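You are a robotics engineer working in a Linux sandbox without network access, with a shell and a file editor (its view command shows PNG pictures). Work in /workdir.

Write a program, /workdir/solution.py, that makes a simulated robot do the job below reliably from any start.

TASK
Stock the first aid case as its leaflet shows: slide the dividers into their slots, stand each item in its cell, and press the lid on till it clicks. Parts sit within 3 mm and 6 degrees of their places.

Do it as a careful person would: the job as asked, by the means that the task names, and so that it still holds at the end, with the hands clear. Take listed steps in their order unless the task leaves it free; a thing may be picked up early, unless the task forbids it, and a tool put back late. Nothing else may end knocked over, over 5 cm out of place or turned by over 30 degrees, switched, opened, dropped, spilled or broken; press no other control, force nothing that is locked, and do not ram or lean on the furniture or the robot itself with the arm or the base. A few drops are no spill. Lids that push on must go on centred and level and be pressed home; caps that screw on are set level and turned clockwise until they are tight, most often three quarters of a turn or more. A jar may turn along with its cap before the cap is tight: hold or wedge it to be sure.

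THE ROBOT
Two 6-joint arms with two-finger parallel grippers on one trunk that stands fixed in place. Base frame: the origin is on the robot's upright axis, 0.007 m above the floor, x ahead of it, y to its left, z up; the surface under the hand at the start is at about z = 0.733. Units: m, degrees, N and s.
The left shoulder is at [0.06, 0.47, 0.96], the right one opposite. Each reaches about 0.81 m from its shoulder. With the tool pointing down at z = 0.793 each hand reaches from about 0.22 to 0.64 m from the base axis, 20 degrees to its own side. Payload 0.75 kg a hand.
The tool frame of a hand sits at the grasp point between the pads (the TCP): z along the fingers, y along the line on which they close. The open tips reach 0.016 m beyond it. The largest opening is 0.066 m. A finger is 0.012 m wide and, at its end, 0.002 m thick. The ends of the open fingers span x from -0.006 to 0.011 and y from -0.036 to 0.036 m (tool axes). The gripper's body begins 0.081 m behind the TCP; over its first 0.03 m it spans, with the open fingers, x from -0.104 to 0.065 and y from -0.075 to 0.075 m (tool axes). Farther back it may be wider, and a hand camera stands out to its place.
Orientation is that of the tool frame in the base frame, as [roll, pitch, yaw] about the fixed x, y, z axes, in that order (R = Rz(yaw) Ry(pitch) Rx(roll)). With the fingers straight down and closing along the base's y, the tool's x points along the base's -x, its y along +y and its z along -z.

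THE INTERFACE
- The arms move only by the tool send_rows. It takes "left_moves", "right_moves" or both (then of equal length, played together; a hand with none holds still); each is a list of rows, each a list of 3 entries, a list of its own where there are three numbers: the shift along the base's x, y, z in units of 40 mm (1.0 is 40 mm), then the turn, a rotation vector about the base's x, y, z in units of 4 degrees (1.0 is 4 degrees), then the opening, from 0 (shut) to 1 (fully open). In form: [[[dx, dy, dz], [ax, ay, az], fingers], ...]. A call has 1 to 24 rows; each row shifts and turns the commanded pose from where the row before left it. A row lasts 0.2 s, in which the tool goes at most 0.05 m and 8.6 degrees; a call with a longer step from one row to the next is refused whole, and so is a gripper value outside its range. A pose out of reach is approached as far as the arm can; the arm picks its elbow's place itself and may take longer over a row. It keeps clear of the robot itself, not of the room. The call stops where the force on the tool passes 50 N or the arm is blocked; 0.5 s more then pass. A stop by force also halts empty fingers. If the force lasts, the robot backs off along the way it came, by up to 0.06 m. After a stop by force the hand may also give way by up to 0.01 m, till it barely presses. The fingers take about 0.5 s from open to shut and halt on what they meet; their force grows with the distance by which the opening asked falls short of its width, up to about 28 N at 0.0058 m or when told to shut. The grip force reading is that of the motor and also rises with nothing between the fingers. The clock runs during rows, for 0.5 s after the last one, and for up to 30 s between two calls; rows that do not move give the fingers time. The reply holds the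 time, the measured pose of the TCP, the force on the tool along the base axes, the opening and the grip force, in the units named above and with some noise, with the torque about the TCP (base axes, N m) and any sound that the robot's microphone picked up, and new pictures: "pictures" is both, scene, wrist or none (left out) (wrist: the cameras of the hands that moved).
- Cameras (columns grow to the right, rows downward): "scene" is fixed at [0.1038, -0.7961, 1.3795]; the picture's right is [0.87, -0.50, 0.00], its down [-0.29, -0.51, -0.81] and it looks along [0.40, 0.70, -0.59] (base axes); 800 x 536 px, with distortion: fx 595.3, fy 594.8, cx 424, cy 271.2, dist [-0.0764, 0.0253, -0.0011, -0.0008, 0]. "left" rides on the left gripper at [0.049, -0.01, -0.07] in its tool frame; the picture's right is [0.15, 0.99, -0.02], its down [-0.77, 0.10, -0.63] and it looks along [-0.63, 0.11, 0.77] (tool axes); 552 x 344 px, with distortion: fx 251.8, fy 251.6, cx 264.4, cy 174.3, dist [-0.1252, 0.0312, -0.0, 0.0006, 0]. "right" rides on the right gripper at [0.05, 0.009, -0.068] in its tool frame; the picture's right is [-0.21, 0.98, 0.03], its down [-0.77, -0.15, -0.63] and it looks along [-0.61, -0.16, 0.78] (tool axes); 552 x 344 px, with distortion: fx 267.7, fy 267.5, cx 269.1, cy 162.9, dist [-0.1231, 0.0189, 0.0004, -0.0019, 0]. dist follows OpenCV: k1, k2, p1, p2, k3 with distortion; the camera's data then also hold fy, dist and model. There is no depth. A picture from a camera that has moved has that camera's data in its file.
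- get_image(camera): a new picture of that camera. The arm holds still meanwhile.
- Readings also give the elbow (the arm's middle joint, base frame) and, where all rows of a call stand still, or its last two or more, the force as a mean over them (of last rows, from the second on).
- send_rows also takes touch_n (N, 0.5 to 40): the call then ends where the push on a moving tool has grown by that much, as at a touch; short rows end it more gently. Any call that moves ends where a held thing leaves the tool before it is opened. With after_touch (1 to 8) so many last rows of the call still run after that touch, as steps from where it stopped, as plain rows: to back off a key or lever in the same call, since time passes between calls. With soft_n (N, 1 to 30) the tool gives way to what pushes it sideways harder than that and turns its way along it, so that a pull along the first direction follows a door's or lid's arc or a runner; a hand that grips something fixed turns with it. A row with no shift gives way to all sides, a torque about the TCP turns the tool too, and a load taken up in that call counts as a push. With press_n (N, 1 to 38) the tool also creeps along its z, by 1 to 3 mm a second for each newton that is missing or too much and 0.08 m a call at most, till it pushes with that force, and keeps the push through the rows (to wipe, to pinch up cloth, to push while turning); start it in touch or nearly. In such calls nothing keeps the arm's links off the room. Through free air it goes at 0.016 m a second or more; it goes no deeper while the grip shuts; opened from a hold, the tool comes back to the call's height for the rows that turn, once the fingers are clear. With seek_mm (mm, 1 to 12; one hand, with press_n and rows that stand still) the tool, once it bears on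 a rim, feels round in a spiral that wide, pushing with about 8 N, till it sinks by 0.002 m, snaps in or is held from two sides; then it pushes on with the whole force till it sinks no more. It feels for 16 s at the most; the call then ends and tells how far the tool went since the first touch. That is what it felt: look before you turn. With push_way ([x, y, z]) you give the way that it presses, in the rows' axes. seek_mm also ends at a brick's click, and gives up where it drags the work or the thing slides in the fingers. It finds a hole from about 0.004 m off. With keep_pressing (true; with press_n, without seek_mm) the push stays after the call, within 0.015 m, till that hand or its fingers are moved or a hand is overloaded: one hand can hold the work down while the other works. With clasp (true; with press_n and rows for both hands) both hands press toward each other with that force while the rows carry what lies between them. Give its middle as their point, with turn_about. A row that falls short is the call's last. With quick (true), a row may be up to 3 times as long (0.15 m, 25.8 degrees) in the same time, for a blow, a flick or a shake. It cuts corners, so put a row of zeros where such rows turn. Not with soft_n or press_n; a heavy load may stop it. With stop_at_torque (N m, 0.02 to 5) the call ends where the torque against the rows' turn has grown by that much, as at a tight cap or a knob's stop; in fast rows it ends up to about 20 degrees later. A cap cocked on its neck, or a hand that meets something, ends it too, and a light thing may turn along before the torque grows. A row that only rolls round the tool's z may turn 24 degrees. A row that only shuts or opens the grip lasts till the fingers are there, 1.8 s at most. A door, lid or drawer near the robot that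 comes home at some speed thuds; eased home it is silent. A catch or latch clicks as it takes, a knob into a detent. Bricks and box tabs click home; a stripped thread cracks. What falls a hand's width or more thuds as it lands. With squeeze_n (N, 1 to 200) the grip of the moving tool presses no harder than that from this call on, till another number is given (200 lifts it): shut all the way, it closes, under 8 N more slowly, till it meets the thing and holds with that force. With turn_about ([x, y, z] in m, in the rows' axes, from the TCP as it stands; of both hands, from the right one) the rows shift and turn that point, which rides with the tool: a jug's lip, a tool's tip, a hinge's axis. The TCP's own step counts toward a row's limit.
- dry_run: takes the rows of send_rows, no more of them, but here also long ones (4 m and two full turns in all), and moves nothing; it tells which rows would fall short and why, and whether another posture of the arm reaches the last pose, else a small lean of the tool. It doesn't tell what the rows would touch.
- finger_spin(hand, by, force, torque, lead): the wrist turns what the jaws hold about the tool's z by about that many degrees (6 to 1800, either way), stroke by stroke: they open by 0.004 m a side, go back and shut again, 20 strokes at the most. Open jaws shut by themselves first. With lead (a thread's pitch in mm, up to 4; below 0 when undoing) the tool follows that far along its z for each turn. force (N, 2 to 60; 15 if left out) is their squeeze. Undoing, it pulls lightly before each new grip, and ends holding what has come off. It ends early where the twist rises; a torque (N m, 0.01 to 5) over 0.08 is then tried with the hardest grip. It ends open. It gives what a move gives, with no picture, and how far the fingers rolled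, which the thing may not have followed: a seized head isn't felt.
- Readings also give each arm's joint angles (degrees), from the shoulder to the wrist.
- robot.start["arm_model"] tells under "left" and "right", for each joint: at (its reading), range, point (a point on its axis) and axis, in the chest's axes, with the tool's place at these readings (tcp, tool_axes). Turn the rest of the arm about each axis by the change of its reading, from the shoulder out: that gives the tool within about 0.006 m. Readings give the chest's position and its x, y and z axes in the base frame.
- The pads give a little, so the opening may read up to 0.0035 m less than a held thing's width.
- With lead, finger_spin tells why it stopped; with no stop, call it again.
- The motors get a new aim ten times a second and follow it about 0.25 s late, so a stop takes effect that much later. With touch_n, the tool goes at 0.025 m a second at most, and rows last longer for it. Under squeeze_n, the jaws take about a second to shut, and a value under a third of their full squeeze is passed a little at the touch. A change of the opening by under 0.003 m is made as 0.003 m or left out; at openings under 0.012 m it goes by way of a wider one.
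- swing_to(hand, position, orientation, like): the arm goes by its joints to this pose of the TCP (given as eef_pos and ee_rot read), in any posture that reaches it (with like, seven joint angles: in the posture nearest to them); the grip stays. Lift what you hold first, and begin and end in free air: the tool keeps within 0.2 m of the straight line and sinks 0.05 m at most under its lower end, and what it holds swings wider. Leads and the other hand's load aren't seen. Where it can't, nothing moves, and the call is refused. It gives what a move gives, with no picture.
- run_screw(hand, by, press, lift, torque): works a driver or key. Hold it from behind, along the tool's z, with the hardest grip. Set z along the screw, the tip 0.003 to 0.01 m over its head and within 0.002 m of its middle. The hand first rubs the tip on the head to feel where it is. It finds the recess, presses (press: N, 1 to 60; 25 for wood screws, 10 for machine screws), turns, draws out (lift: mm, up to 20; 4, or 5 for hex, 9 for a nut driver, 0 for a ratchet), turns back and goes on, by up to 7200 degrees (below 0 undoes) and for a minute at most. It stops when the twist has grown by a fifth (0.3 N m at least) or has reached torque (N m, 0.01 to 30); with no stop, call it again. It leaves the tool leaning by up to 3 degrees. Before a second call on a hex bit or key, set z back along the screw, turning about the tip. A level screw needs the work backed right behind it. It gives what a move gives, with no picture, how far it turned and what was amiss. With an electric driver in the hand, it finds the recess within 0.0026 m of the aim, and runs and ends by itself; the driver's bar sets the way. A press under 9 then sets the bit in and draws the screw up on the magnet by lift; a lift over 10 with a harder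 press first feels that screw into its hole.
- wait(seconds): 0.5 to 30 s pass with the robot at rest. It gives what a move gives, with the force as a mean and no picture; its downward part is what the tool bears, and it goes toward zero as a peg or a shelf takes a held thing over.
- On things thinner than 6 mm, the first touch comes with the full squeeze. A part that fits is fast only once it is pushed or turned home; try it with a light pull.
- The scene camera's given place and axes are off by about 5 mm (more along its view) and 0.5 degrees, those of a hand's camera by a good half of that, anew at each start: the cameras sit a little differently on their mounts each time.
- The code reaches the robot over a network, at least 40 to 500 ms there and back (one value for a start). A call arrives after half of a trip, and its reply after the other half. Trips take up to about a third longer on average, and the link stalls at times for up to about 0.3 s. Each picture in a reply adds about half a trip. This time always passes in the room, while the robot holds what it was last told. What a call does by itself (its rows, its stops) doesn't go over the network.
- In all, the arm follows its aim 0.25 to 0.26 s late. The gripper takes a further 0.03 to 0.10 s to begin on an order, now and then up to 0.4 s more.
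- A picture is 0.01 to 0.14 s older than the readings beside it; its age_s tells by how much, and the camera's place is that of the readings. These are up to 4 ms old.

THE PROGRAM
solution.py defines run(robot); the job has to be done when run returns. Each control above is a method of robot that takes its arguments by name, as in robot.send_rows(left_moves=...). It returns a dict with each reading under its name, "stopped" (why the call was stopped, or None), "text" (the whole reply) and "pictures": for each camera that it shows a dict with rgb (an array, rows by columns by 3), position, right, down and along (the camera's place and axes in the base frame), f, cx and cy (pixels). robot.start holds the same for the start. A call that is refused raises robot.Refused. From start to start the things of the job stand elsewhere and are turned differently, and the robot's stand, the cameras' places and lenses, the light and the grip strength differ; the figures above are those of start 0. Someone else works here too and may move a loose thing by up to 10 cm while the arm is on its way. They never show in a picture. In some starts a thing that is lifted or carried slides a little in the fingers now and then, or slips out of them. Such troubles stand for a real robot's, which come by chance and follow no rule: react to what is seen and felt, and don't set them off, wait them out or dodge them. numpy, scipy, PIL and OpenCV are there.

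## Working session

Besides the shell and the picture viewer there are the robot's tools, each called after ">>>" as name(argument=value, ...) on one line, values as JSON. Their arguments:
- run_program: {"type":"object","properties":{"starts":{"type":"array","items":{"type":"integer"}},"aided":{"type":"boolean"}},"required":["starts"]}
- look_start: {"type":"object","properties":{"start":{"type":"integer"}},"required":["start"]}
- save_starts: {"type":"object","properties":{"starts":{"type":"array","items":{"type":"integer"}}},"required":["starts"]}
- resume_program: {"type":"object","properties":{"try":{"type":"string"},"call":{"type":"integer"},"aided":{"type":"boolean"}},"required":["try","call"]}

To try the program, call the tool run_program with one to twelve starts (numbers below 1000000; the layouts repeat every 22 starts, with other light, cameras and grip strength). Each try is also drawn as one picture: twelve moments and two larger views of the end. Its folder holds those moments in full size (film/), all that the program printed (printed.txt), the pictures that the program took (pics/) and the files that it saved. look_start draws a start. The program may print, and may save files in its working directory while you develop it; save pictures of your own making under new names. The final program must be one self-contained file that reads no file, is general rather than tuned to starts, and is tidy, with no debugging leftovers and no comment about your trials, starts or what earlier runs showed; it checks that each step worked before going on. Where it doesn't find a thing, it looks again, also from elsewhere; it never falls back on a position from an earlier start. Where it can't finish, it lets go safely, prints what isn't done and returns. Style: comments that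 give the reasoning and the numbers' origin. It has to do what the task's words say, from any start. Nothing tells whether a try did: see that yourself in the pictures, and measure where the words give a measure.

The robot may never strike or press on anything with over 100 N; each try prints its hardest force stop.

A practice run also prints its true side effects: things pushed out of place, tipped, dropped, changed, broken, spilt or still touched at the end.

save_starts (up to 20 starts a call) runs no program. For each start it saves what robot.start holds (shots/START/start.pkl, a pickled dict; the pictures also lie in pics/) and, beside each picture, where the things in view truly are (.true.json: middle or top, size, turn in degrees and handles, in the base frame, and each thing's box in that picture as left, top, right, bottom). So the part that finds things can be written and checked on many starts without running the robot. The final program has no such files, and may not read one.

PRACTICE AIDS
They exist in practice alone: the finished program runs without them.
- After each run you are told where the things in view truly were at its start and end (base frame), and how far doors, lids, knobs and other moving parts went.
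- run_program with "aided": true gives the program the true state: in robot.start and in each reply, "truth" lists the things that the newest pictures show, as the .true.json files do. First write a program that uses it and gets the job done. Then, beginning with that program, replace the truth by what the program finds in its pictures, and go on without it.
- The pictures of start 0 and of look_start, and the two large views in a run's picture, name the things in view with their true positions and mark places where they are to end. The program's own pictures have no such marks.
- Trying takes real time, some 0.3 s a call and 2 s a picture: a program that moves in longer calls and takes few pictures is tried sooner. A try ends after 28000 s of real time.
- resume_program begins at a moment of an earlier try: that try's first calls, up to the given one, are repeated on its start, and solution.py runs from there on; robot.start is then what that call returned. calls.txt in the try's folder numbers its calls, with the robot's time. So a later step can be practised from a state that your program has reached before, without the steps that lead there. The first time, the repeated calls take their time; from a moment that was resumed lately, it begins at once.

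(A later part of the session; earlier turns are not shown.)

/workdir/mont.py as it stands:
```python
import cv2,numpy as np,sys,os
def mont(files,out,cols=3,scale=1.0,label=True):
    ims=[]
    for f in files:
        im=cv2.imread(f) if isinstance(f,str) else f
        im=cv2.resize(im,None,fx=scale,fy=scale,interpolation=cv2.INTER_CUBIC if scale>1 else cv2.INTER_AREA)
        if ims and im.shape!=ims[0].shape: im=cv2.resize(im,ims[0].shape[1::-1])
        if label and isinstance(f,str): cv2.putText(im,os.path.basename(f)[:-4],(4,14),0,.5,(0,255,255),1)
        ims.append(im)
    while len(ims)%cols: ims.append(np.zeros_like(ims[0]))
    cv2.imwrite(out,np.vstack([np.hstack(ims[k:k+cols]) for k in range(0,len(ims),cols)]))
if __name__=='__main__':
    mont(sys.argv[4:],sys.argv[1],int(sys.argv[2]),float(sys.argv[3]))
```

View /workdir/runs/066_start225/film.png

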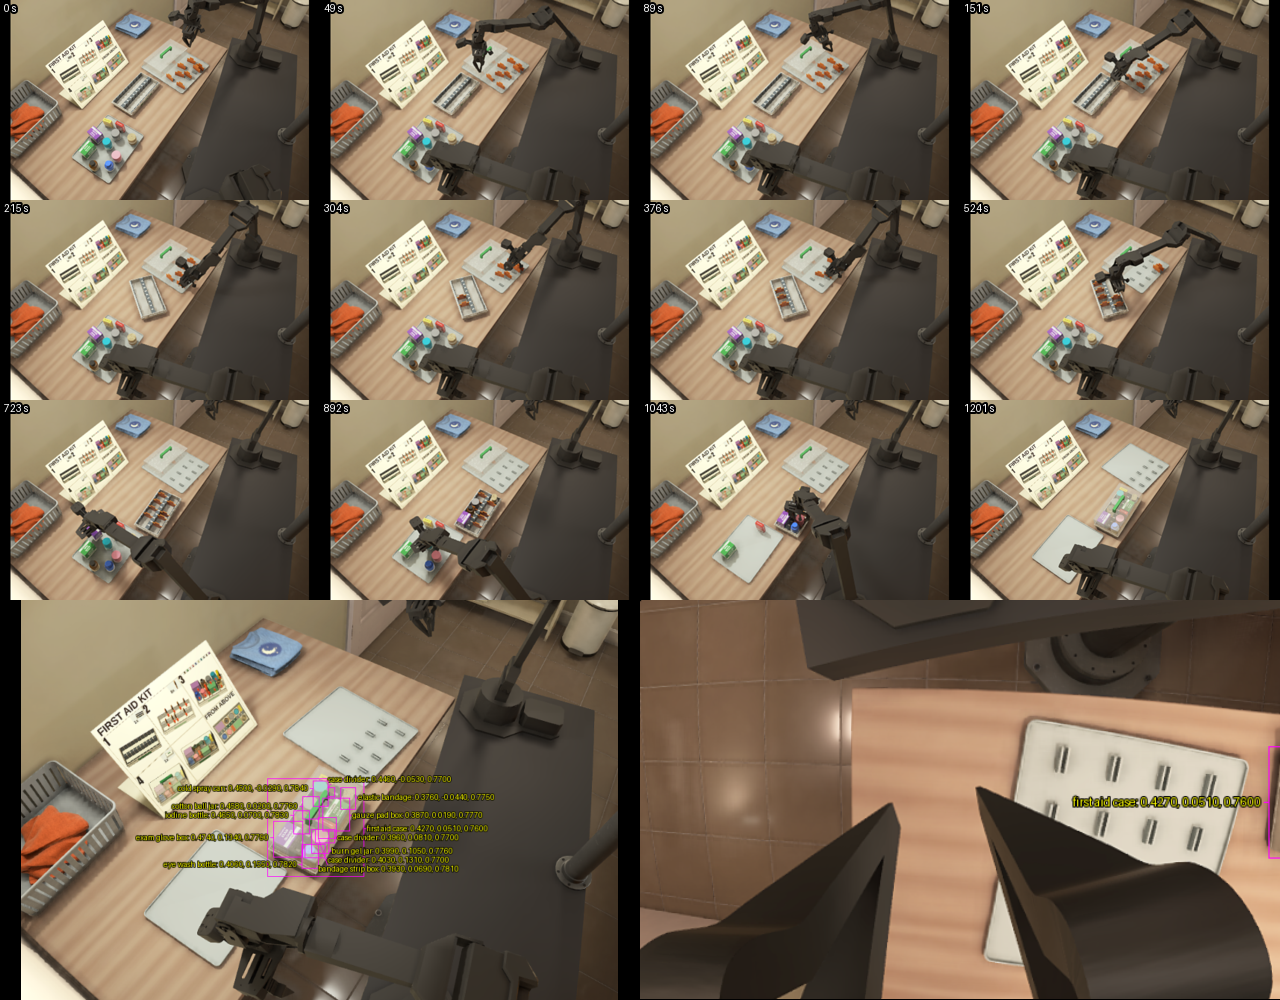

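```bash
cd /workdir && tail -32 runs/066_start223/calls.txt | cut -c1-170; ls runs/066_start223/pics | tail -24; python3 mont.py v/end066.jpg 4 0.6 $(for s in 220 221 222 223 224 225 226 227 228 229; do ls runs/066_start$s/film/11_*; done); python3 -c "
import cv2;print(cv2.imread('v/end066.jpg').shape)"
```

```text
457 1237.4 s send_rows
458 1238.3 s send_rows
459 1240.4 s send_rows
460 1243.8 s send_rows
461 1247.2 s send_rows
462 1251.2 s send_rows
463 1255.2 s send_rows
464 1261.2 s send_rows
465 1266.8 s send_rows
466 1268.3 s send_rows
467 1270.2 s send_rows
468 1271.7 s send_rows
469 1273.8 s send_rows
470 1274.9 s send_rows
471 1275.8 s send_rows
472 1277.7 s send_rows
473 1282.3 s send_rows
474 1285.4 s send_rows
475 1287.0 s send_rows
476 1288.9 s send_rows
477 1290.7 s send_rows
478 1292.4 s send_rows
479 1293.9 s send_rows
480 1295.8 s send_rows
481 1297.3 s send_rows
482 1299.1 s send_rows
483 1300.8 s send_rows
484 1302.3 s send_rows
485 1304.4 s send_rows
486 1305.5 s send_rows
487 1307.7 s send_rows
488 1312.5 s send_rows
494_left.json
494_left.png
500_left.json
500_left.png
501_left.json
501_left.png
505_left.json
505_left.png
509_left.json
509_left.png
510_left.json
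510_left.png
511_left.json
511_left.png
512_left.json
512_left.png
515_right.json
515_right.png
517_right.json
517_right.png
522_right.json
522_right.png
524_right.json
524_right.png
(720, 1536, 3)
```

View /workdir/v/end066.jpg

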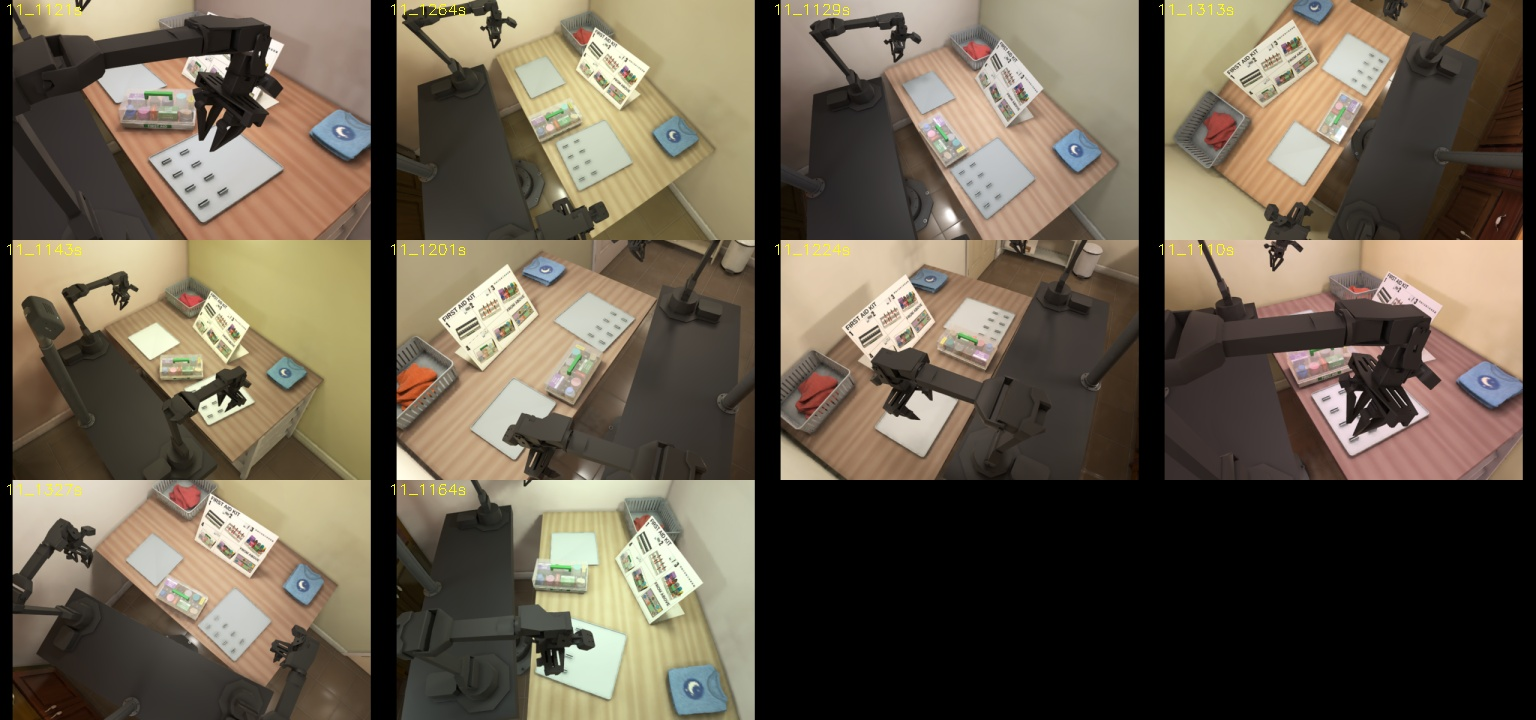

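```bash
cd /workdir && printf 'def run(robot):\n    print(robot.start["t"])\n' > solution.py && python3 mont.py v/e223.jpg 2 1.4 runs/066_start223/pics/511_left.png runs/066_start223/pics/512_left.png runs/066_start223/pics/522_right.png runs/066_start223/pics/524_right.png
```

```text
(no output)
```

>>> resume_program(try="066_start223", call=470)

```text
start 223: the program ran to its end; ended at 1275 s after 0 calls; force stops 0; side effects: aid lid is still touched; picture: runs/067_start223/film.png
truly, at the start (base frame, m): first aid case middle [0.529, -0.023, 0.752], turned -96.0 degrees; case divider middle [0.317, -0.186, 0.76], turned -114.0 degrees; case divider middle [0.324, -0.261, 0.76], turned 84.0 degrees; case divider middle [0.288, -0.316, 0.76], turned 72.0 degrees; case divider middle [0.288, -0.412, 0.76], turned 90.0 degrees; case divider middle [0.385, -0.241, 0.76], turned 64.0 degrees; case divider middle [0.362, -0.296, 0.76], turned 86.0 degrees; case divider middle [0.356, -0.323, 0.76], turned 82.0 degrees; case divider middle [0.349, -0.429, 0.76], turned 84.0 degrees; eye wash bottle middle [0.484, 0.331, 0.772], turned 137.0 degrees; burn gel jar middle [0.498, 0.217, 0.766], turned 123.0 degrees; bandage strip box middle [0.452, 0.187, 0.771], turned -98.0 degrees; gauze pad box middle [0.586, 0.348, 0.767], turned -8.0 degrees; elastic bandage middle [0.419, 0.376, 0.765]; exam glove box middle [0.58, 0.273, 0.769], turned -51.0 degrees; iodine bottle middle [0.52, 0.397, 0.773], turned 93.0 degrees
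truly, at the end (base frame, m): first aid case middle [0.368, 0.022, 0.752], turned 83.0 degrees; case divider middle [0.346, 0.125, 0.762], turned 83.0 degrees; case divider middle [0.334, 0.026, 0.762], turned -97.0 degrees; case divider middle [0.412, 0.092, 0.762], turned 83.0 degrees; case divider middle [0.394, -0.057, 0.762], turned -97.0 degrees; case divider middle [0.339, 0.076, 0.762], turned -97.0 degrees; case divider middle [0.399, -0.007, 0.762], turned -97.0 degrees; case divider middle [0.402, 0.018, 0.762], turned -97.0 degrees; case divider middle [0.327, -0.023, 0.762], turned -97.0 degrees; eye wash bottle middle [0.389, -0.083, 0.774], turned 130.0 degrees; burn gel jar middle [0.396, -0.032, 0.768], turned 175.0 degrees; bandage strip box middle [0.402, 0.006, 0.773], turned -98.0 degrees; gauze pad box middle [0.408, 0.054, 0.769], turned -97.0 degrees; elastic bandage middle [0.416, 0.116, 0.767]; exam glove box middle [0.322, -0.06, 0.771], turned -97.0 degrees; iodine bottle middle [0.331, 0.001, 0.775], turned 25.0 degrees
1274.9
```

```bash
cd /workdir && cp final_v4.py solution.py
```

```text
(no output)
```

View /workdir/v/e223.jpg

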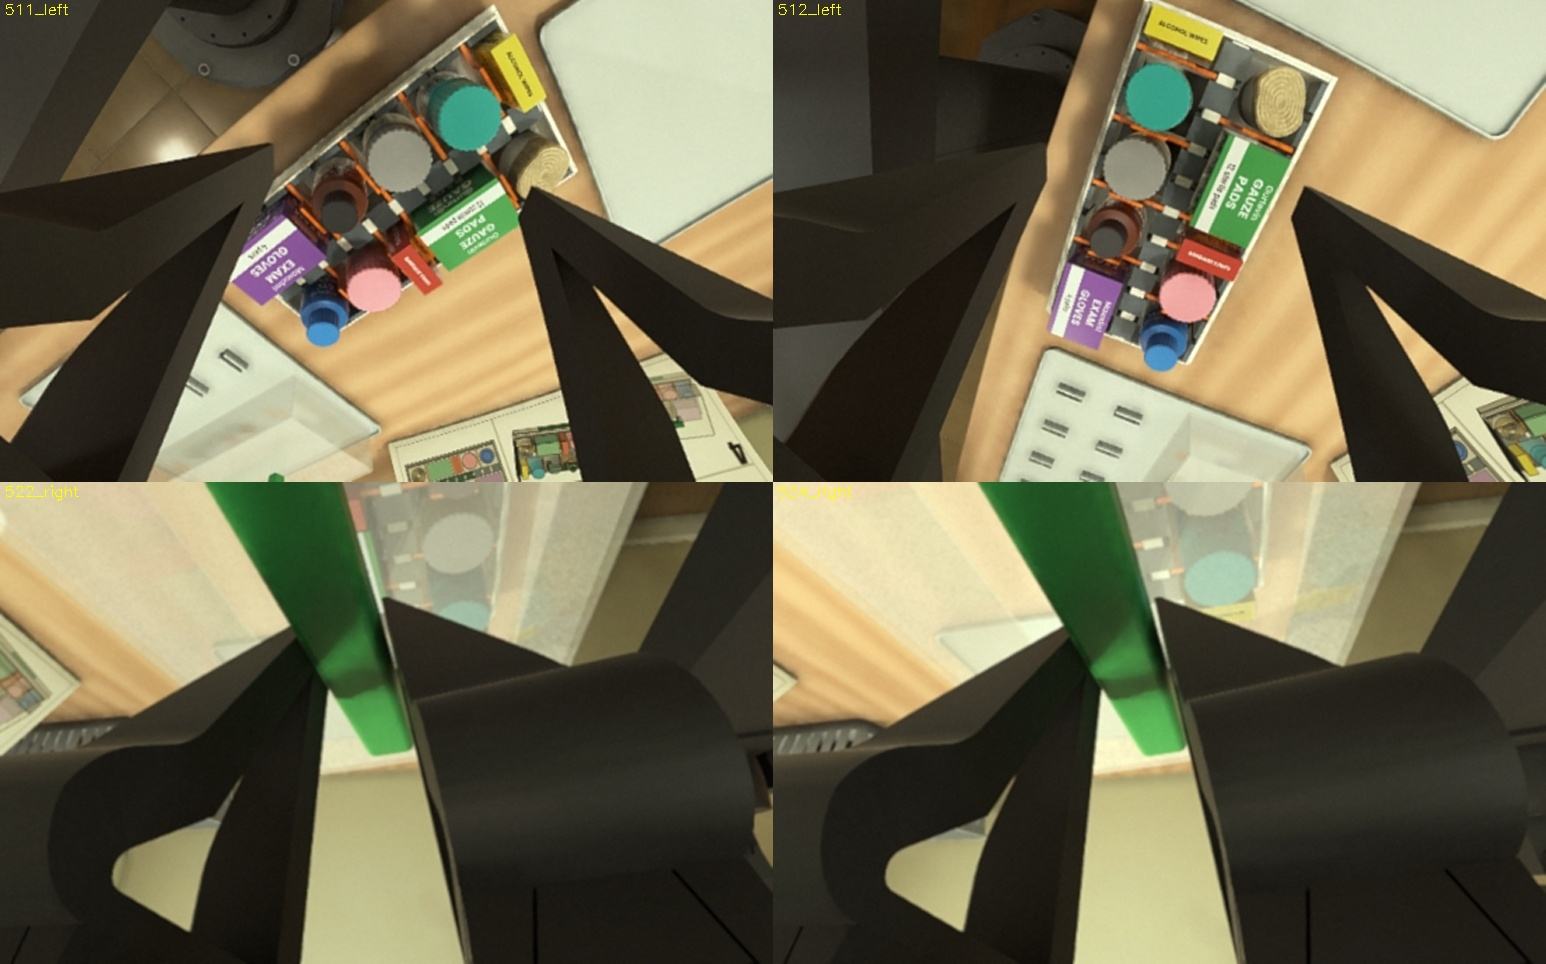

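```bash
cd /workdir && cmp solution.py final_v4.py && echo "solution.py is final_v4"
```

```text
solution.py is final_v4
```

>>> run_program(starts=[230,231,232,233,234,235,236,237,238,239,240,241])

```text
start 230: the program ran to its end; ended at 1335 s after 551 calls; force stops 0; side effects: none; picture: runs/068_start230/film.png
truly, at the start (base frame, m): first aid case middle [0.452, -0.003, 0.753], turned -101.0 degrees; case divider middle [0.285, -0.203, 0.76], turned 90.0 degrees; case divider middle [0.277, -0.279, 0.76], turned 84.0 degrees; case divider middle [0.274, -0.325, 0.76], turned 66.0 degrees; case divider middle [0.281, -0.389, 0.76], turned 99.0 degrees; case divider middle [0.354, -0.2, 0.76], turned 79.0 degrees; case divider middle [0.339, -0.268, 0.76], turned 91.0 degrees; case divider middle [0.342, -0.327, 0.76], turned 71.0 degrees; case divider middle [0.33, -0.414, 0.76], turned 84.0 degrees; eye wash bottle middle [0.408, 0.336, 0.772], turned 128.0 degrees; burn gel jar middle [0.317, 0.434, 0.766], turned 68.0 degrees; bandage strip box middle [0.397, 0.229, 0.771], turned 74.0 degrees; gauze pad box middle [0.491, 0.417, 0.767], turned -32.0 degrees; elastic bandage middle [0.331, 0.233, 0.765]; exam glove box middle [0.584, 0.322, 0.765], turned 78.0 degrees; iodine bottle middle [0.322, 0.358, 0.773], turned -131.0 degrees
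truly, at the end (base frame, m): first aid case middle [0.354, 0.027, 0.753], turned -73.0 degrees; case divider middle [0.388, 0.037, 0.762], turned 107.0 degrees; case divider middle [0.321, 0.016, 0.762], turned 107.0 degrees; case divider middle [0.343, -0.055, 0.762], turned 107.0 degrees; case divider middle [0.314, 0.04, 0.762], turned 107.0 degrees; case divider middle [0.373, 0.084, 0.762], turned 107.0 degrees; case divider middle [0.402, -0.011, 0.762], turned 107.0 degrees; case divider middle [0.417, -0.058, 0.762], turned 107.0 degrees; case divider middle [0.299, 0.088, 0.762], turned 107.0 degrees; eye wash bottle middle [0.292, 0.112, 0.774], turned 100.0 degrees; burn gel jar middle [0.306, 0.063, 0.768], turned 25.0 degrees; bandage strip box middle [0.317, 0.028, 0.773], turned 107.0 degrees; gauze pad box middle [0.331, -0.019, 0.769], turned -73.0 degrees; elastic bandage middle [0.351, -0.079, 0.766]; exam glove box middle [0.362, 0.12, 0.771], turned 107.0 degrees; iodine bottle middle [0.38, 0.061, 0.775], turned -139.0 degrees
Trying again, as the elastic bandage has shifted in its cell.
The case is stocked and its lid has clicked home.

start 231: the program ran to its end; ended at 1262 s after 540 calls; force stops 0; side effects: none; picture: runs/068_start231/film.png
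truly, at the start (base frame, m): first aid case middle [0.499, 0.023, 0.761], turned -94.0 degrees; case divider middle [0.305, -0.15, 0.768], turned 66.0 degrees; case divider middle [0.304, -0.202, 0.768], turned 86.0 degrees; case divider middle [0.268, -0.311, 0.768], turned 98.0 degrees; case divider middle [0.271, -0.351, 0.768], turned 81.0 degrees; case divider middle [0.353, -0.183, 0.768], turned 89.0 degrees; case divider middle [0.34, -0.251, 0.768], turned 97.0 degrees; case divider middle [0.349, -0.299, 0.768], turned 81.0 degrees; case divider middle [0.339, -0.345, 0.768], turned 89.0 degrees; eye wash bottle middle [0.492, 0.35, 0.781], turned -111.0 degrees; burn gel jar middle [0.421, 0.432, 0.775], turned -96.0 degrees; bandage strip box middle [0.543, 0.236, 0.78], turned 75.0 degrees; gauze pad box middle [0.554, 0.318, 0.776], turned 169.0 degrees; elastic bandage middle [0.393, 0.263, 0.774]; exam glove box middle [0.559, 0.394, 0.778], turned -88.0 degrees; iodine bottle middle [0.481, 0.411, 0.782], turned -114.0 degrees
truly, at the end (base frame, m): first aid case middle [0.355, 0.038, 0.761], turned 79.0 degrees; case divider middle [0.32, 0.045, 0.77], turned -101.0 degrees; case divider middle [0.33, 0.094, 0.77], turned -101.0 degrees; case divider middle [0.34, 0.144, 0.77], turned 79.0 degrees; case divider middle [0.375, -0.042, 0.77], turned -101.0 degrees; case divider middle [0.311, -0.004, 0.77], turned -101.0 degrees; case divider middle [0.385, 0.007, 0.77], turned -101.0 degrees; case divider middle [0.403, 0.105, 0.77], turned -101.0 degrees; case divider middle [0.389, 0.032, 0.77], turned 79.0 degrees; eye wash bottle middle [0.371, -0.068, 0.782], turned -151.0 degrees; burn gel jar middle [0.381, -0.019, 0.776], turned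 149.0 degrees; bandage strip box middle [0.388, 0.02, 0.781], turned 78.0 degrees; gauze pad box middle [0.397, 0.069, 0.777], turned 79.0 degrees; elastic bandage middle [0.409, 0.13, 0.775]; exam glove box middle [0.304, -0.042, 0.779], turned -101.0 degrees; iodine bottle middle [0.315, 0.02, 0.783], turned -152.0 degrees
The case is stocked and its lid has clicked home.

start 232: the program ran to its end; ended at 1221 s after 471 calls; force stops 0; side effects: none; picture: runs/068_start232/film.png
truly, at the start (base frame, m): first aid case middle [0.533, 0.135, 0.767], turned -82.0 degrees; case divider middle [0.4, -0.086, 0.775], turned 91.0 degrees; case divider middle [0.4, -0.137, 0.775], turned 93.0 degrees; case divider middle [0.395, -0.205, 0.775], turned 96.0 degrees; case divider middle [0.393, -0.263, 0.775], turned 99.0 degrees; case divider middle [0.454, -0.073, 0.775], turned 87.0 degrees; case divider middle [0.477, -0.157, 0.775], turned 92.0 degrees; case divider middle [0.474, -0.237, 0.775], turned 72.0 degrees; case divider middle [0.456, -0.297, 0.775], turned 83.0 degrees; eye wash bottle middle [0.434, 0.376, 0.787], turned -127.0 degrees; burn gel jar middle [0.465, 0.523, 0.781], turned 114.0 degrees; bandage strip box middle [0.543, 0.363, 0.786], turned -102.0 degrees; gauze pad box middle [0.529, 0.544, 0.782], turned 144.0 degrees; elastic bandage middle [0.368, 0.33, 0.781]; exam glove box middle [0.526, 0.43, 0.784], turned 102.0 degrees; iodine bottle middle [0.433, 0.478, 0.788], turned 38.0 degrees
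truly, at the end (base frame, m): first aid case middle [0.44, 0.05, 0.767], turned 2.0 degrees; case divider middle [0.439, 0.085, 0.777], turned -178.0 degrees; case divider middle [0.416, 0.014, 0.777], turned -178.0 degrees; case divider middle [0.388, 0.083, 0.777], turned -178.0 degrees; case divider middle [0.516, 0.019, 0.777], turned -178.0 degrees; case divider middle [0.488, 0.088, 0.777], turned -177.0 degrees; case divider middle [0.367, 0.012, 0.777], turned -178.0 degrees; case divider middle [0.538, 0.089, 0.777], turned -178.0 degrees; case divider middle [0.441, 0.015, 0.777], turned -178.0 degrees; eye wash bottle middle [0.34, 0.013, 0.789], turned -141.0 degrees; burn gel jar middle [0.391, 0.014, 0.783], turned 53.0 degrees; bandage strip box middle [0.428, 0.015, 0.788], turned -178.0 degrees; gauze pad box middle [0.478, 0.016, 0.784], turned -178.0 degrees; elastic bandage middle [0.539, 0.018, 0.782]; exam glove box middle [0.351, 0.081, 0.786], turned -178.0 degrees; iodine bottle middle [0.415, 0.085, 0.79], turned -3.0 degrees
The case is stocked and its lid has clicked home.

start 233: the program ran to its end; ended at 1223 s after 496 calls; force stops 6, the hardest at 50 N; side effects: the hand isn't clear of aid lid; aid case hangs over the edge; picture: runs/068_start233/film.png
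truly, at the start (base frame, m): first aid case middle [0.492, 0.231, 0.758], turned -68.0 degrees; case divider middle [0.379, -0.034, 0.765], turned 112.0 degrees; case divider middle [0.363, -0.071, 0.765], turned 103.0 degrees; case divider middle [0.372, -0.132, 0.765], turned 95.0 degrees; case divider middle [0.407, -0.194, 0.765], turned 79.0 degrees; case divider middle [0.425, -0.004, 0.765], turned 88.0 degrees; case divider middle [0.449, -0.093, 0.765], turned 101.0 degrees; case divider middle [0.464, -0.154, 0.765], turned 111.0 degrees; case divider middle [0.454, -0.228, 0.765], turned -90.0 degrees; eye wash bottle middle [0.279, 0.474, 0.777], turned -136.0 degrees; burn gel jar middle [0.262, 0.57, 0.771], turned -137.0 degrees; bandage strip box middle [0.403, 0.398, 0.776], turned 104.0 degrees; gauze pad box middle [0.437, 0.487, 0.772], turned 8.0 degrees; elastic bandage middle [0.371, 0.471, 0.771]; exam glove box middle [0.424, 0.604, 0.774], turned 95.0 degrees; iodine bottle middle [0.33, 0.578, 0.778], turned 101.0 degrees
truly, at the end (base frame, m): first aid case middle [0.336, -0.042, 0.767], turned -26.0 degrees; case divider middle [0.387, -0.106, 0.782], turned 154.0 degrees; case divider middle [0.35, -0.01, 0.779], turned 154.0 degrees; case divider middle [0.395, -0.032, 0.785], turned 154.0 degrees; case divider middle [0.439, -0.053, 0.791], turned 154.0 degrees; case divider middle [0.305, 0.012, 0.773], turned -26.0 degrees; case divider middle [0.253, -0.04, 0.765], turned 154.0 degrees; case divider middle [0.298, -0.062, 0.771], turned 154.0 degrees; case divider middle [0.32, -0.073, 0.774], turned -26.0 degrees; eye wash bottle middle [0.227, -0.024, 0.774], turned 175.0 degrees; burn gel jar middle [0.274, -0.047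, 0.774], turned 152.0 degrees; bandage strip box middle [0.305, -0.068, 0.783], turned 154.0 degrees; gauze pad box middle [0.351, -0.09, 0.785], turned -27.0 degrees; elastic bandage middle [0.409, -0.115, 0.79]; exam glove box middle [0.272, 0.03, 0.778], turned -26.0 degrees; iodine bottle middle [0.326, 0.006, 0.789], turned 104.0 degrees
The case is stocked and its lid has clicked home.

start 234: the program ran to its end; ended at 1405 s after 566 calls; force stops 0; side effects: none; picture: runs/068_start234/film.png
truly, at the start (base frame, m): first aid case middle [0.557, 0.079, 0.761], turned -120.0 degrees; case divider middle [0.329, -0.103, 0.768], turned 67.0 degrees; case divider middle [0.306, -0.174, 0.768], turned 76.0 degrees; case divider middle [0.291, -0.227, 0.768], turned 81.0 degrees; case divider middle [0.269, -0.307, 0.768], turned 70.0 degrees; case divider middle [0.38, -0.142, 0.768], turned 63.0 degrees; case divider middle [0.37, -0.163, 0.768], turned 55.0 degrees; case divider middle [0.372, -0.228, 0.768], turned 80.0 degrees; case divider middle [0.346, -0.325, 0.768], turned 73.0 degrees; eye wash bottle middle [0.539, 0.432, 0.78], turned 51.0 degrees; burn gel jar middle [0.525, 0.358, 0.774], turned 124.0 degrees; bandage strip box middle [0.521, 0.304, 0.779], turned -92.0 degrees; gauze pad box middle [0.607, 0.371, 0.775], turned 169.0 degrees; elastic bandage middle [0.445, 0.315, 0.773]; exam glove box middle [0.626, 0.457, 0.777], turned -135.0 degrees; iodine bottle middle [0.458, 0.47, 0.781], turned -27.0 degrees
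truly, at the end (base frame, m): first aid case middle [0.417, 0.022, 0.761], turned -12.0 degrees; case divider middle [0.376, 0.067, 0.77], turned 168.0 degrees; case divider middle [0.336, 0.003, 0.77], turned 168.0 degrees; case divider middle [0.386, -0.007, 0.77], turned -12.0 degrees; case divider middle [0.41, -0.012, 0.77], turned 168.0 degrees; case divider middle [0.484, -0.027, 0.77], turned 168.0 degrees; case divider middle [0.425, 0.056, 0.77], turned 168.0 degrees; case divider middle [0.474, 0.046, 0.77], turned 168.0 degrees; eye wash bottle middle [0.311, 0.008, 0.782], turned 80.0 degrees; burn gel jar middle [0.362, -0.003, 0.776], turned 129.0 degrees; bandage strip box middle [0.397, -0.01, 0.781], turned -12.0 degrees; gauze pad box middle [0.447, -0.021, 0.777], turned 168.0 degrees; elastic bandage middle [0.509, -0.035, 0.775]; exam glove box middle [0.339, 0.074, 0.779], turned 168.0 degrees; iodine bottle middle [0.401, 0.06, 0.783], turned -57.0 degrees; cotton ball jar middle [0.449, 0.051, 0.776], turned 127.0 degrees
The case is stocked and its lid has clicked home.

start 235: the program ran to its end; ended at 1339 s after 551 calls; force stops 0; side effects: none; picture: runs/068_start235/film.png
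truly, at the start (base frame, m): first aid case middle [0.506, 0.132, 0.765], turned -84.0 degrees; case divider middle [0.377, -0.145, 0.773], turned 109.0 degrees; case divider middle [0.386, -0.187, 0.773], turned -56.0 degrees; case divider middle [0.408, -0.26, 0.773], turned 111.0 degrees; case divider middle [0.441, -0.312, 0.773], turned 122.0 degrees; case divider middle [0.436, -0.142, 0.773], turned 111.0 degrees; case divider middle [0.465, -0.206, 0.773], turned 112.0 degrees; case divider middle [0.475, -0.23, 0.773], turned 105.0 degrees; case divider middle [0.501, -0.327, 0.773], turned 93.0 degrees; eye wash bottle middle [0.24, 0.392, 0.785], turned -23.0 degrees; burn gel jar middle [0.32, 0.499, 0.779], turned 2.0 degrees; bandage strip box middle [0.43, 0.314, 0.784], turned 98.0 degrees; gauze pad box middle [0.397, 0.523, 0.78], turned 78.0 degrees; elastic bandage middle [0.265, 0.291, 0.778]; exam glove box middle [0.417, 0.426, 0.782], turned -68.0 degrees; iodine bottle middle [0.327, 0.356, 0.786], turned 68.0 degrees
truly, at the end (base frame, m): first aid case middle [0.333, 0.054, 0.765], turned -76.0 degrees; case divider middle [0.379, 0.015, 0.775], turned 104.0 degrees; case divider middle [0.281, 0.118, 0.775], turned -76.0 degrees; case divider middle [0.354, 0.111, 0.775], turned -76.0 degrees; case divider middle [0.293, 0.07, 0.775], turned 104.0 degrees; case divider middle [0.367, 0.063, 0.775], turned 104.0 degrees; case divider middle [0.318, -0.027, 0.775], turned 104.0 degrees; case divider middle [0.298, 0.045, 0.775], turned 104.0 degrees; case divider middle [0.392, -0.034, 0.775], turned 104.0 degrees; eye wash bottle middle [0.273, 0.143, 0.787], turned -98.0 degrees; burn gel jar middle [0.287, 0.094, 0.781],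 turned -60.0 degrees; bandage strip box middle [0.295, 0.058, 0.786], turned 104.0 degrees; gauze pad box middle [0.309, 0.008, 0.782], turned 105.0 degrees; elastic bandage middle [0.322, -0.053, 0.78]; exam glove box middle [0.346, 0.148, 0.784], turned -76.0 degrees; iodine bottle middle [0.36, 0.087, 0.788], turned 68.0 degrees
Trying again, as the gauze pad box has shifted in its cell.
Trying again, as the gauze pad box is not where it was.
The case is stocked and its lid has clicked home.

start 236: the program ran to its end; ended at 1340 s after 503 calls; force stops 0; side effects: none; picture: runs/068_start236/film.png
truly, at the start (base frame, m): first aid case middle [0.459, 0.116, 0.752], turned -80.0 degrees; case divider middle [0.368, -0.126, 0.759], turned 91.0 degrees; case divider middle [0.388, -0.233, 0.759], turned 109.0 degrees; case divider middle [0.399, -0.276, 0.759], turned 102.0 degrees; case divider middle [0.399, -0.323, 0.759], turned 108.0 degrees; case divider middle [0.437, -0.111, 0.759], turned 101.0 degrees; case divider middle [0.457, -0.219, 0.759], turned 91.0 degrees; case divider middle [0.459, -0.287, 0.759], turned 98.0 degrees; case divider middle [0.47, -0.339, 0.759], turned 101.0 degrees; eye wash bottle middle [0.361, 0.332, 0.771], turned 136.0 degrees; burn gel jar middle [0.256, 0.437, 0.765], turned -120.0 degrees; bandage strip box middle [0.445, 0.333, 0.77], turned -18.0 degrees; gauze pad box middle [0.406, 0.466, 0.766], turned 99.0 degrees; elastic bandage middle [0.345, 0.422, 0.764]; exam glove box middle [0.423, 0.393, 0.768], turned -168.0 degrees; iodine bottle middle [0.298, 0.363, 0.772], turned 55.0 degrees
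truly, at the end (base frame, m): first aid case middle [0.392, 0.044, 0.752], turned 12.0 degrees; case divider middle [0.336, 0.068, 0.761], turned -168.0 degrees; case divider middle [0.399, 0.009, 0.761], turned -168.0 degrees; case divider middle [0.482, 0.098, 0.761], turned -168.0 degrees; case divider middle [0.472, 0.025, 0.761], turned -168.0 degrees; case divider middle [0.385, 0.078, 0.761], turned -168.0 degrees; case divider middle [0.434, 0.088, 0.761], turned -168.0 degrees; case divider middle [0.374, 0.004, 0.761], turned -168.0 degrees; case divider middle [0.325, -0.006, 0.761], turned -168.0 degrees; eye wash bottle middle [0.3, -0.01, 0.773], turned 146.0 degrees; burn gel jar middle [0.351, -0.001, 0.767], turned 102.0 degrees; bandage strip box middle [0.385, 0.007, 0.772], turned 12.0 degrees; gauze pad box middle [0.436, 0.017, 0.768], turned 12.0 degrees; elastic bandage middle [0.498, 0.03, 0.766]; exam glove box middle [0.298, 0.061, 0.77], turned -168.0 degrees; iodine bottle middle [0.361, 0.074, 0.774], turned 80.0 degrees
The case is stocked and its lid has clicked home.

start 237: the program ran to its end; ended at 1194 s after 519 calls; force stops 0; side effects: none; picture: runs/068_start237/film.png
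truly, at the start (base frame, m): first aid case middle [0.539, -0.001, 0.753], turned -96.0 degrees; case divider middle [0.404, -0.168, 0.761], turned 74.0 degrees; case divider middle [0.349, -0.241, 0.761], turned 74.0 degrees; case divider middle [0.342, -0.272, 0.761], turned 56.0 degrees; case divider middle [0.304, -0.369, 0.761], turned 63.0 degrees; case divider middle [0.451, -0.202, 0.761], turned 66.0 degrees; case divider middle [0.413, -0.273, 0.761], turned 71.0 degrees; case divider middle [0.399, -0.319, 0.761], turned 66.0 degrees; case divider middle [0.37, -0.367, 0.761], turned 67.0 degrees; eye wash bottle middle [0.434, 0.297, 0.773], turned -100.0 degrees; burn gel jar middle [0.534, 0.242, 0.767], turned 105.0 degrees; bandage strip box middle [0.589, 0.212, 0.772], turned 94.0 degrees; gauze pad box middle [0.595, 0.278, 0.768], turned -28.0 degrees; elastic bandage middle [0.516, 0.318, 0.767]; exam glove box middle [0.598, 0.367, 0.77], turned -135.0 degrees; iodine bottle middle [0.442, 0.388, 0.774], turned 49.0 degrees
truly, at the end (base frame, m): first aid case middle [0.434, 0.014, 0.753], turned -19.0 degrees; case divider middle [0.446, 0.047, 0.763], turned 161.0 degrees; case divider middle [0.423, -0.02, 0.763], turned 161.0 degrees; case divider middle [0.494, -0.044, 0.763], turned 161.0 degrees; case divider middle [0.399, -0.011, 0.763], turned 161.0 degrees; case divider middle [0.399, 0.063, 0.763], turned 161.0 degrees; case divider middle [0.493, 0.03, 0.763], turned 161.0 degrees; case divider middle [0.54, 0.014, 0.763], turned 161.0 degrees; case divider middle [0.352, 0.005, 0.763], turned 161.0 degrees; eye wash bottle middle [0.329, 0.013, 0.775], turned -121.0 degrees; burn gel jar middle [0.376, -0.003, 0.769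], turned 83.0 degrees; bandage strip box middle [0.41, -0.014, 0.774], turned 160.0 degrees; gauze pad box middle [0.458, -0.033, 0.77], turned -20.0 degrees; elastic bandage middle [0.517, -0.052, 0.768]; exam glove box middle [0.363, 0.076, 0.772], turned 161.0 degrees; iodine bottle middle [0.423, 0.055, 0.776], turned 34.0 degrees
Trying again, as the burn gel jar has slipped from the fingers.
The case is stocked and its lid has clicked home.

start 238: the program ran to its end; ended at 1124 s after 472 calls; force stops 0; side effects: none; picture: runs/068_start238/film.png
truly, at the start (base frame, m): first aid case middle [0.498, 0.106, 0.767], turned -62.0 degrees; case divider middle [0.379, -0.151, 0.775], turned 102.0 degrees; case divider middle [0.403, -0.209, 0.775], turned 129.0 degrees; case divider middle [0.427, -0.291, 0.775], turned 111.0 degrees; case divider middle [0.444, -0.333, 0.775], turned 117.0 degrees; case divider middle [0.452, -0.155, 0.775], turned 119.0 degrees; case divider middle [0.459, -0.232, 0.775], turned 103.0 degrees; case divider middle [0.463, -0.258, 0.775], turned 98.0 degrees; case divider middle [0.524, -0.339, 0.775], turned 111.0 degrees; eye wash bottle middle [0.292, 0.314, 0.787], turned -23.0 degrees; burn gel jar middle [0.342, 0.498, 0.781], turned -1.0 degrees; bandage strip box middle [0.462, 0.318, 0.786], turned 46.0 degrees; gauze pad box middle [0.416, 0.51, 0.782], turned -106.0 degrees; elastic bandage middle [0.296, 0.469, 0.78]; exam glove box middle [0.441, 0.404, 0.784], turned 110.0 degrees; iodine bottle middle [0.347, 0.422, 0.788], turned -82.0 degrees
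truly, at the end (base frame, m): first aid case middle [0.352, 0.047, 0.767], turned -72.0 degrees; case divider middle [0.369, 0.105, 0.777], turned 108.0 degrees; case divider middle [0.416, -0.037, 0.777], turned 108.0 degrees; case divider middle [0.311, 0.061, 0.777], turned 108.0 degrees; case divider middle [0.295, 0.108, 0.777], turned -73.0 degrees; case divider middle [0.386, 0.058, 0.777], turned 108.0 degrees; case divider middle [0.342, -0.034, 0.777], turned 108.0 degrees; case divider middle [0.318, 0.037, 0.777], turned 107.0 degrees; case divider middle [0.401, 0.011, 0.777], turned 108.0 degrees; eye wash bottle middle [0.287, 0.131, 0.789], turned -51.0 degrees; burn gel jar middle [0.304, 0.084, 0.783], turned -48.0 degrees; bandage strip box middle [0.314, 0.049, 0.788], turned -72.0 degrees; gauze pad box middle [0.329, 0.001, 0.784], turned 107.0 degrees; elastic bandage middle [0.348, -0.058, 0.782]; exam glove box middle [0.358, 0.142, 0.786], turned 107.0 degrees; iodine bottle middle [0.377, 0.081, 0.79], turned -79.0 degrees
The case is stocked and its lid has clicked home.

start 239: the program ran to its end; ended at 1594 s after 586 calls; force stops 0; side effects: none; picture: runs/068_start239/film.png
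truly, at the start (base frame, m): first aid case middle [0.494, 0.007, 0.752], turned -103.0 degrees; case divider middle [0.327, -0.185, 0.76], turned 82.0 degrees; case divider middle [0.304, -0.275, 0.76], turned 80.0 degrees; case divider middle [0.281, -0.335, 0.76], turned -93.0 degrees; case divider middle [0.28, -0.402, 0.76], turned 89.0 degrees; case divider middle [0.381, -0.224, 0.76], turned 92.0 degrees; case divider middle [0.379, -0.262, 0.76], turned 70.0 degrees; case divider middle [0.358, -0.319, 0.76], turned 103.0 degrees; case divider middle [0.368, -0.377, 0.76], turned 64.0 degrees; eye wash bottle middle [0.516, 0.419, 0.772], turned -37.0 degrees; burn gel jar middle [0.488, 0.332, 0.766], turned -74.0 degrees; bandage strip box middle [0.558, 0.193, 0.771], turned 82.0 degrees; gauze pad box middle [0.577, 0.266, 0.767], turned 62.0 degrees; elastic bandage middle [0.446, 0.415, 0.765]; exam glove box middle [0.599, 0.414, 0.769], turned -21.0 degrees; iodine bottle middle [0.508, 0.268, 0.773], turned -35.0 degrees
truly, at the end (base frame, m): first aid case middle [0.405, 0.002, 0.752], turned -13.0 degrees; case divider middle [0.365, 0.048, 0.762], turned 167.0 degrees; case divider middle [0.414, 0.036, 0.762], turned 167.0 degrees; case divider middle [0.397, -0.032, 0.762], turned -13.0 degrees; case divider middle [0.471, -0.05, 0.762], turned 167.0 degrees; case divider middle [0.324, -0.015, 0.762], turned 167.0 degrees; case divider middle [0.511, 0.013, 0.762], turned -13.0 degrees; case divider middle [0.373, -0.026, 0.762], turned 167.0 degrees; case divider middle [0.462, 0.024, 0.762], turned 167.0 degrees; eye wash bottle middle [0.3, -0.011, 0.774], turned -63.0 degrees; burn gel jar middle [0.35, -0.02, 0.768], turned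 -56.0 degrees; bandage strip box middle [0.384, -0.03, 0.773], turned 167.0 degrees; gauze pad box middle [0.434, -0.042, 0.769], turned -14.0 degrees; elastic bandage middle [0.495, -0.054, 0.767]; exam glove box middle [0.328, 0.056, 0.771], turned -13.0 degrees; iodine bottle middle [0.389, 0.04, 0.775], turned -16.0 degrees
Trying again, as the alcohol wipe box is not where it was.
Trying again, as the burn gel jar is not where it was.
Trying again, as the elastic bandage has shifted in its cell.
The case is stocked and its lid has clicked home.

start 240: the program ran to its end; ended at 1731 s after 627 calls; force stops 0; side effects: none; picture: runs/068_start240/film.png
truly, at the start (base frame, m): first aid case middle [0.505, 0.036, 0.761], turned -103.0 degrees; case divider middle [0.34, -0.186, 0.769], turned 89.0 degrees; case divider middle [0.33, -0.206, 0.769], turned 91.0 degrees; case divider middle [0.313, -0.309, 0.769], turned 71.0 degrees; case divider middle [0.312, -0.327, 0.769], turned 74.0 degrees; case divider middle [0.408, -0.18, 0.769], turned 83.0 degrees; case divider middle [0.404, -0.247, 0.769], turned 83.0 degrees; case divider middle [0.409, -0.284, 0.769], turned 93.0 degrees; case divider middle [0.374, -0.381, 0.769], turned 66.0 degrees; eye wash bottle middle [0.451, 0.457, 0.781], turned -174.0 degrees; burn gel jar middle [0.367, 0.352, 0.775], turned -12.0 degrees; bandage strip box middle [0.509, 0.266, 0.78], turned 91.0 degrees; gauze pad box middle [0.51, 0.347, 0.776], turned 42.0 degrees; elastic bandage middle [0.422, 0.31, 0.774]; exam glove box middle [0.519, 0.446, 0.778], turned -93.0 degrees; iodine bottle middle [0.427, 0.371, 0.782], turned -175.0 degrees
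truly, at the end (base frame, m): first aid case middle [0.353, 0.057, 0.761], turned -94.0 degrees; case divider middle [0.319, 0.084, 0.771], turned 86.0 degrees; case divider middle [0.323, 0.134, 0.771], turned 86.0 degrees; case divider middle [0.314, -0.016, 0.771], turned 86.0 degrees; case divider middle [0.319, 0.059, 0.771], turned 86.0 degrees; case divider middle [0.391, 0.104, 0.771], turned 86.0 degrees; case divider middle [0.388, 0.054, 0.771], turned 87.0 degrees; case divider middle [0.382, -0.046, 0.771], turned 86.0 degrees; case divider middle [0.385, 0.004, 0.771], turned 86.0 degrees; eye wash bottle middle [0.324, 0.158, 0.783], turned 122.0 degrees; burn gel jar middle [0.321, 0.108, 0.777], turned -77.0 degrees; bandage strip box middle [0.318, 0.072, 0.782], turned 86.0 degrees; gauze pad box middle [0.316, 0.021, 0.778], turned -93.0 degrees; elastic bandage middle [0.31, -0.04, 0.776]; exam glove box middle [0.394, 0.142, 0.78], turned 87.0 degrees; iodine bottle middle [0.39, 0.08, 0.784], turned 120.0 degrees
Trying again, as the lid cannot be put in as it is held.
Trying again, as the lid cannot be put in as it is held.
Trying again, as the lid cannot be put in as it is held.
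The case is stocked and its lid has clicked home.

start 241: the program ran to its end; ended at 1259 s after 481 calls; force stops 0; side effects: none; picture: runs/068_start241/film.png
truly, at the start (base frame, m): first aid case middle [0.478, 0.18, 0.764], turned -90.0 degrees; case divider middle [0.358, -0.052, 0.772], turned 97.0 degrees; case divider middle [0.381, -0.098, 0.772], turned -71.0 degrees; case divider middle [0.362, -0.164, 0.772], turned 83.0 degrees; case divider middle [0.383, -0.242, 0.772], turned -81.0 degrees; case divider middle [0.425, -0.043, 0.772], turned 99.0 degrees; case divider middle [0.434, -0.106, 0.772], turned 97.0 degrees; case divider middle [0.444, -0.18, 0.772], turned 107.0 degrees; case divider middle [0.453, -0.245, 0.772], turned 108.0 degrees; eye wash bottle middle [0.28, 0.399, 0.784], turned -25.0 degrees; burn gel jar middle [0.263, 0.456, 0.778], turned 57.0 degrees; bandage strip box middle [0.366, 0.36, 0.783], turned -82.0 degrees; gauze pad box middle [0.431, 0.562, 0.779], turned -135.0 degrees; elastic bandage middle [0.263, 0.519, 0.777]; exam glove box middle [0.447, 0.496, 0.781], turned -152.0 degrees; iodine bottle middle [0.371, 0.505, 0.785], turned -86.0 degrees
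truly, at the end (base frame, m): first aid case middle [0.376, 0.089, 0.764], turned 11.0 degrees; case divider middle [0.32, 0.114, 0.774], turned 11.0 degrees; case divider middle [0.467, 0.142, 0.774], turned 11.0 degrees; case divider middle [0.418, 0.133, 0.774], turned -169.0 degrees; case divider middle [0.382, 0.055, 0.774], turned 11.0 degrees; case divider middle [0.369, 0.123, 0.774], turned -169.0 degrees; case divider middle [0.309, 0.04, 0.774], turned -169.0 degrees; case divider middle [0.358, 0.049, 0.774], turned -169.0 degrees; case divider middle [0.456, 0.069, 0.774], turned -169.0 degrees; eye wash bottle middle [0.285, 0.034, 0.786], turned 20.0 degrees; burn gel jar middle [0.334, 0.045, 0.78], turned 53.0 degrees; bandage strip box middle [0.371, 0.052, 0.785], turned 11.0 degrees; gauze pad box middle [0.42, 0.062, 0.781], turned -169.0 degrees; elastic bandage middle [0.48, 0.075, 0.779]; exam glove box middle [0.282, 0.107, 0.783], turned -169.0 degrees; iodine bottle middle [0.345, 0.118, 0.787], turned -14.0 degrees
The case is stocked and its lid has clicked home.
```

```bash
cd /workdir; tail -45 runs/068_start233/calls.txt | cut -c1-220; ls runs/068_start233/pics | tail -12; ls runs/068_start233/film
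```

```text
452 1115.7 s send_rows
453 1119.3 s send_rows
454 1123.2 s send_rows
455 1130.9 s send_rows
456 1136.6 s send_rows
457 1138.3 s send_rows
458 1139.9 s send_rows
459 1141.8 s send_rows
460 1143.6 s send_rows
461 1144.7 s send_rows
462 1145.6 s send_rows
463 1147.5 s send_rows
464 1150.0 s send_rows
465 1152.7 s send_rows
466 1155.4 s send_rows
467 1157.8 s send_rows
468 1163.5 s send_rows
469 1169.0 s send_rows
470 1171.3 s send_rows
471 1175.1 s send_rows
472 1176.7 s send_rows
473 1178.4 s send_rows
474 1180.1 s send_rows
475 1181.8 s send_rows
476 1183.2 s send_rows
477 1184.9 s send_rows
478 1186.6 s send_rows
479 1189.5 s send_rows
480 1191.6 s send_rows
481 1193.5 s send_rows
482 1195.1 s send_rows
483 1197.6 s send_rows
484 1198.7 s send_rows
485 1200.7 s send_rows
486 1202.4 s send_rows
487 1204.2 s send_rows
488 1207.1 s send_rows
489 1208.2 s send_rows
490 1211.1 s send_rows
491 1212.2 s send_rows
492 1215.1 s send_rows
493 1216.2 s send_rows
494 1219.1 s send_rows
495 1220.3 s send_rows
496 1223.1 s send_rows
506_left.json
506_left.png
507_left.json
507_left.png
511_right.json
511_right.png
513_right.json
513_right.png
524_right.json
524_right.png
525_right.json
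525_right.png
00_0s.png
01_48s.png
02_88s.png
03_152s.png
04_216s.png
05_305s.png
06_383s.png
07_529s.png
08_735s.png
09_910s.png
10_1065s.png
11_1223s.png
```

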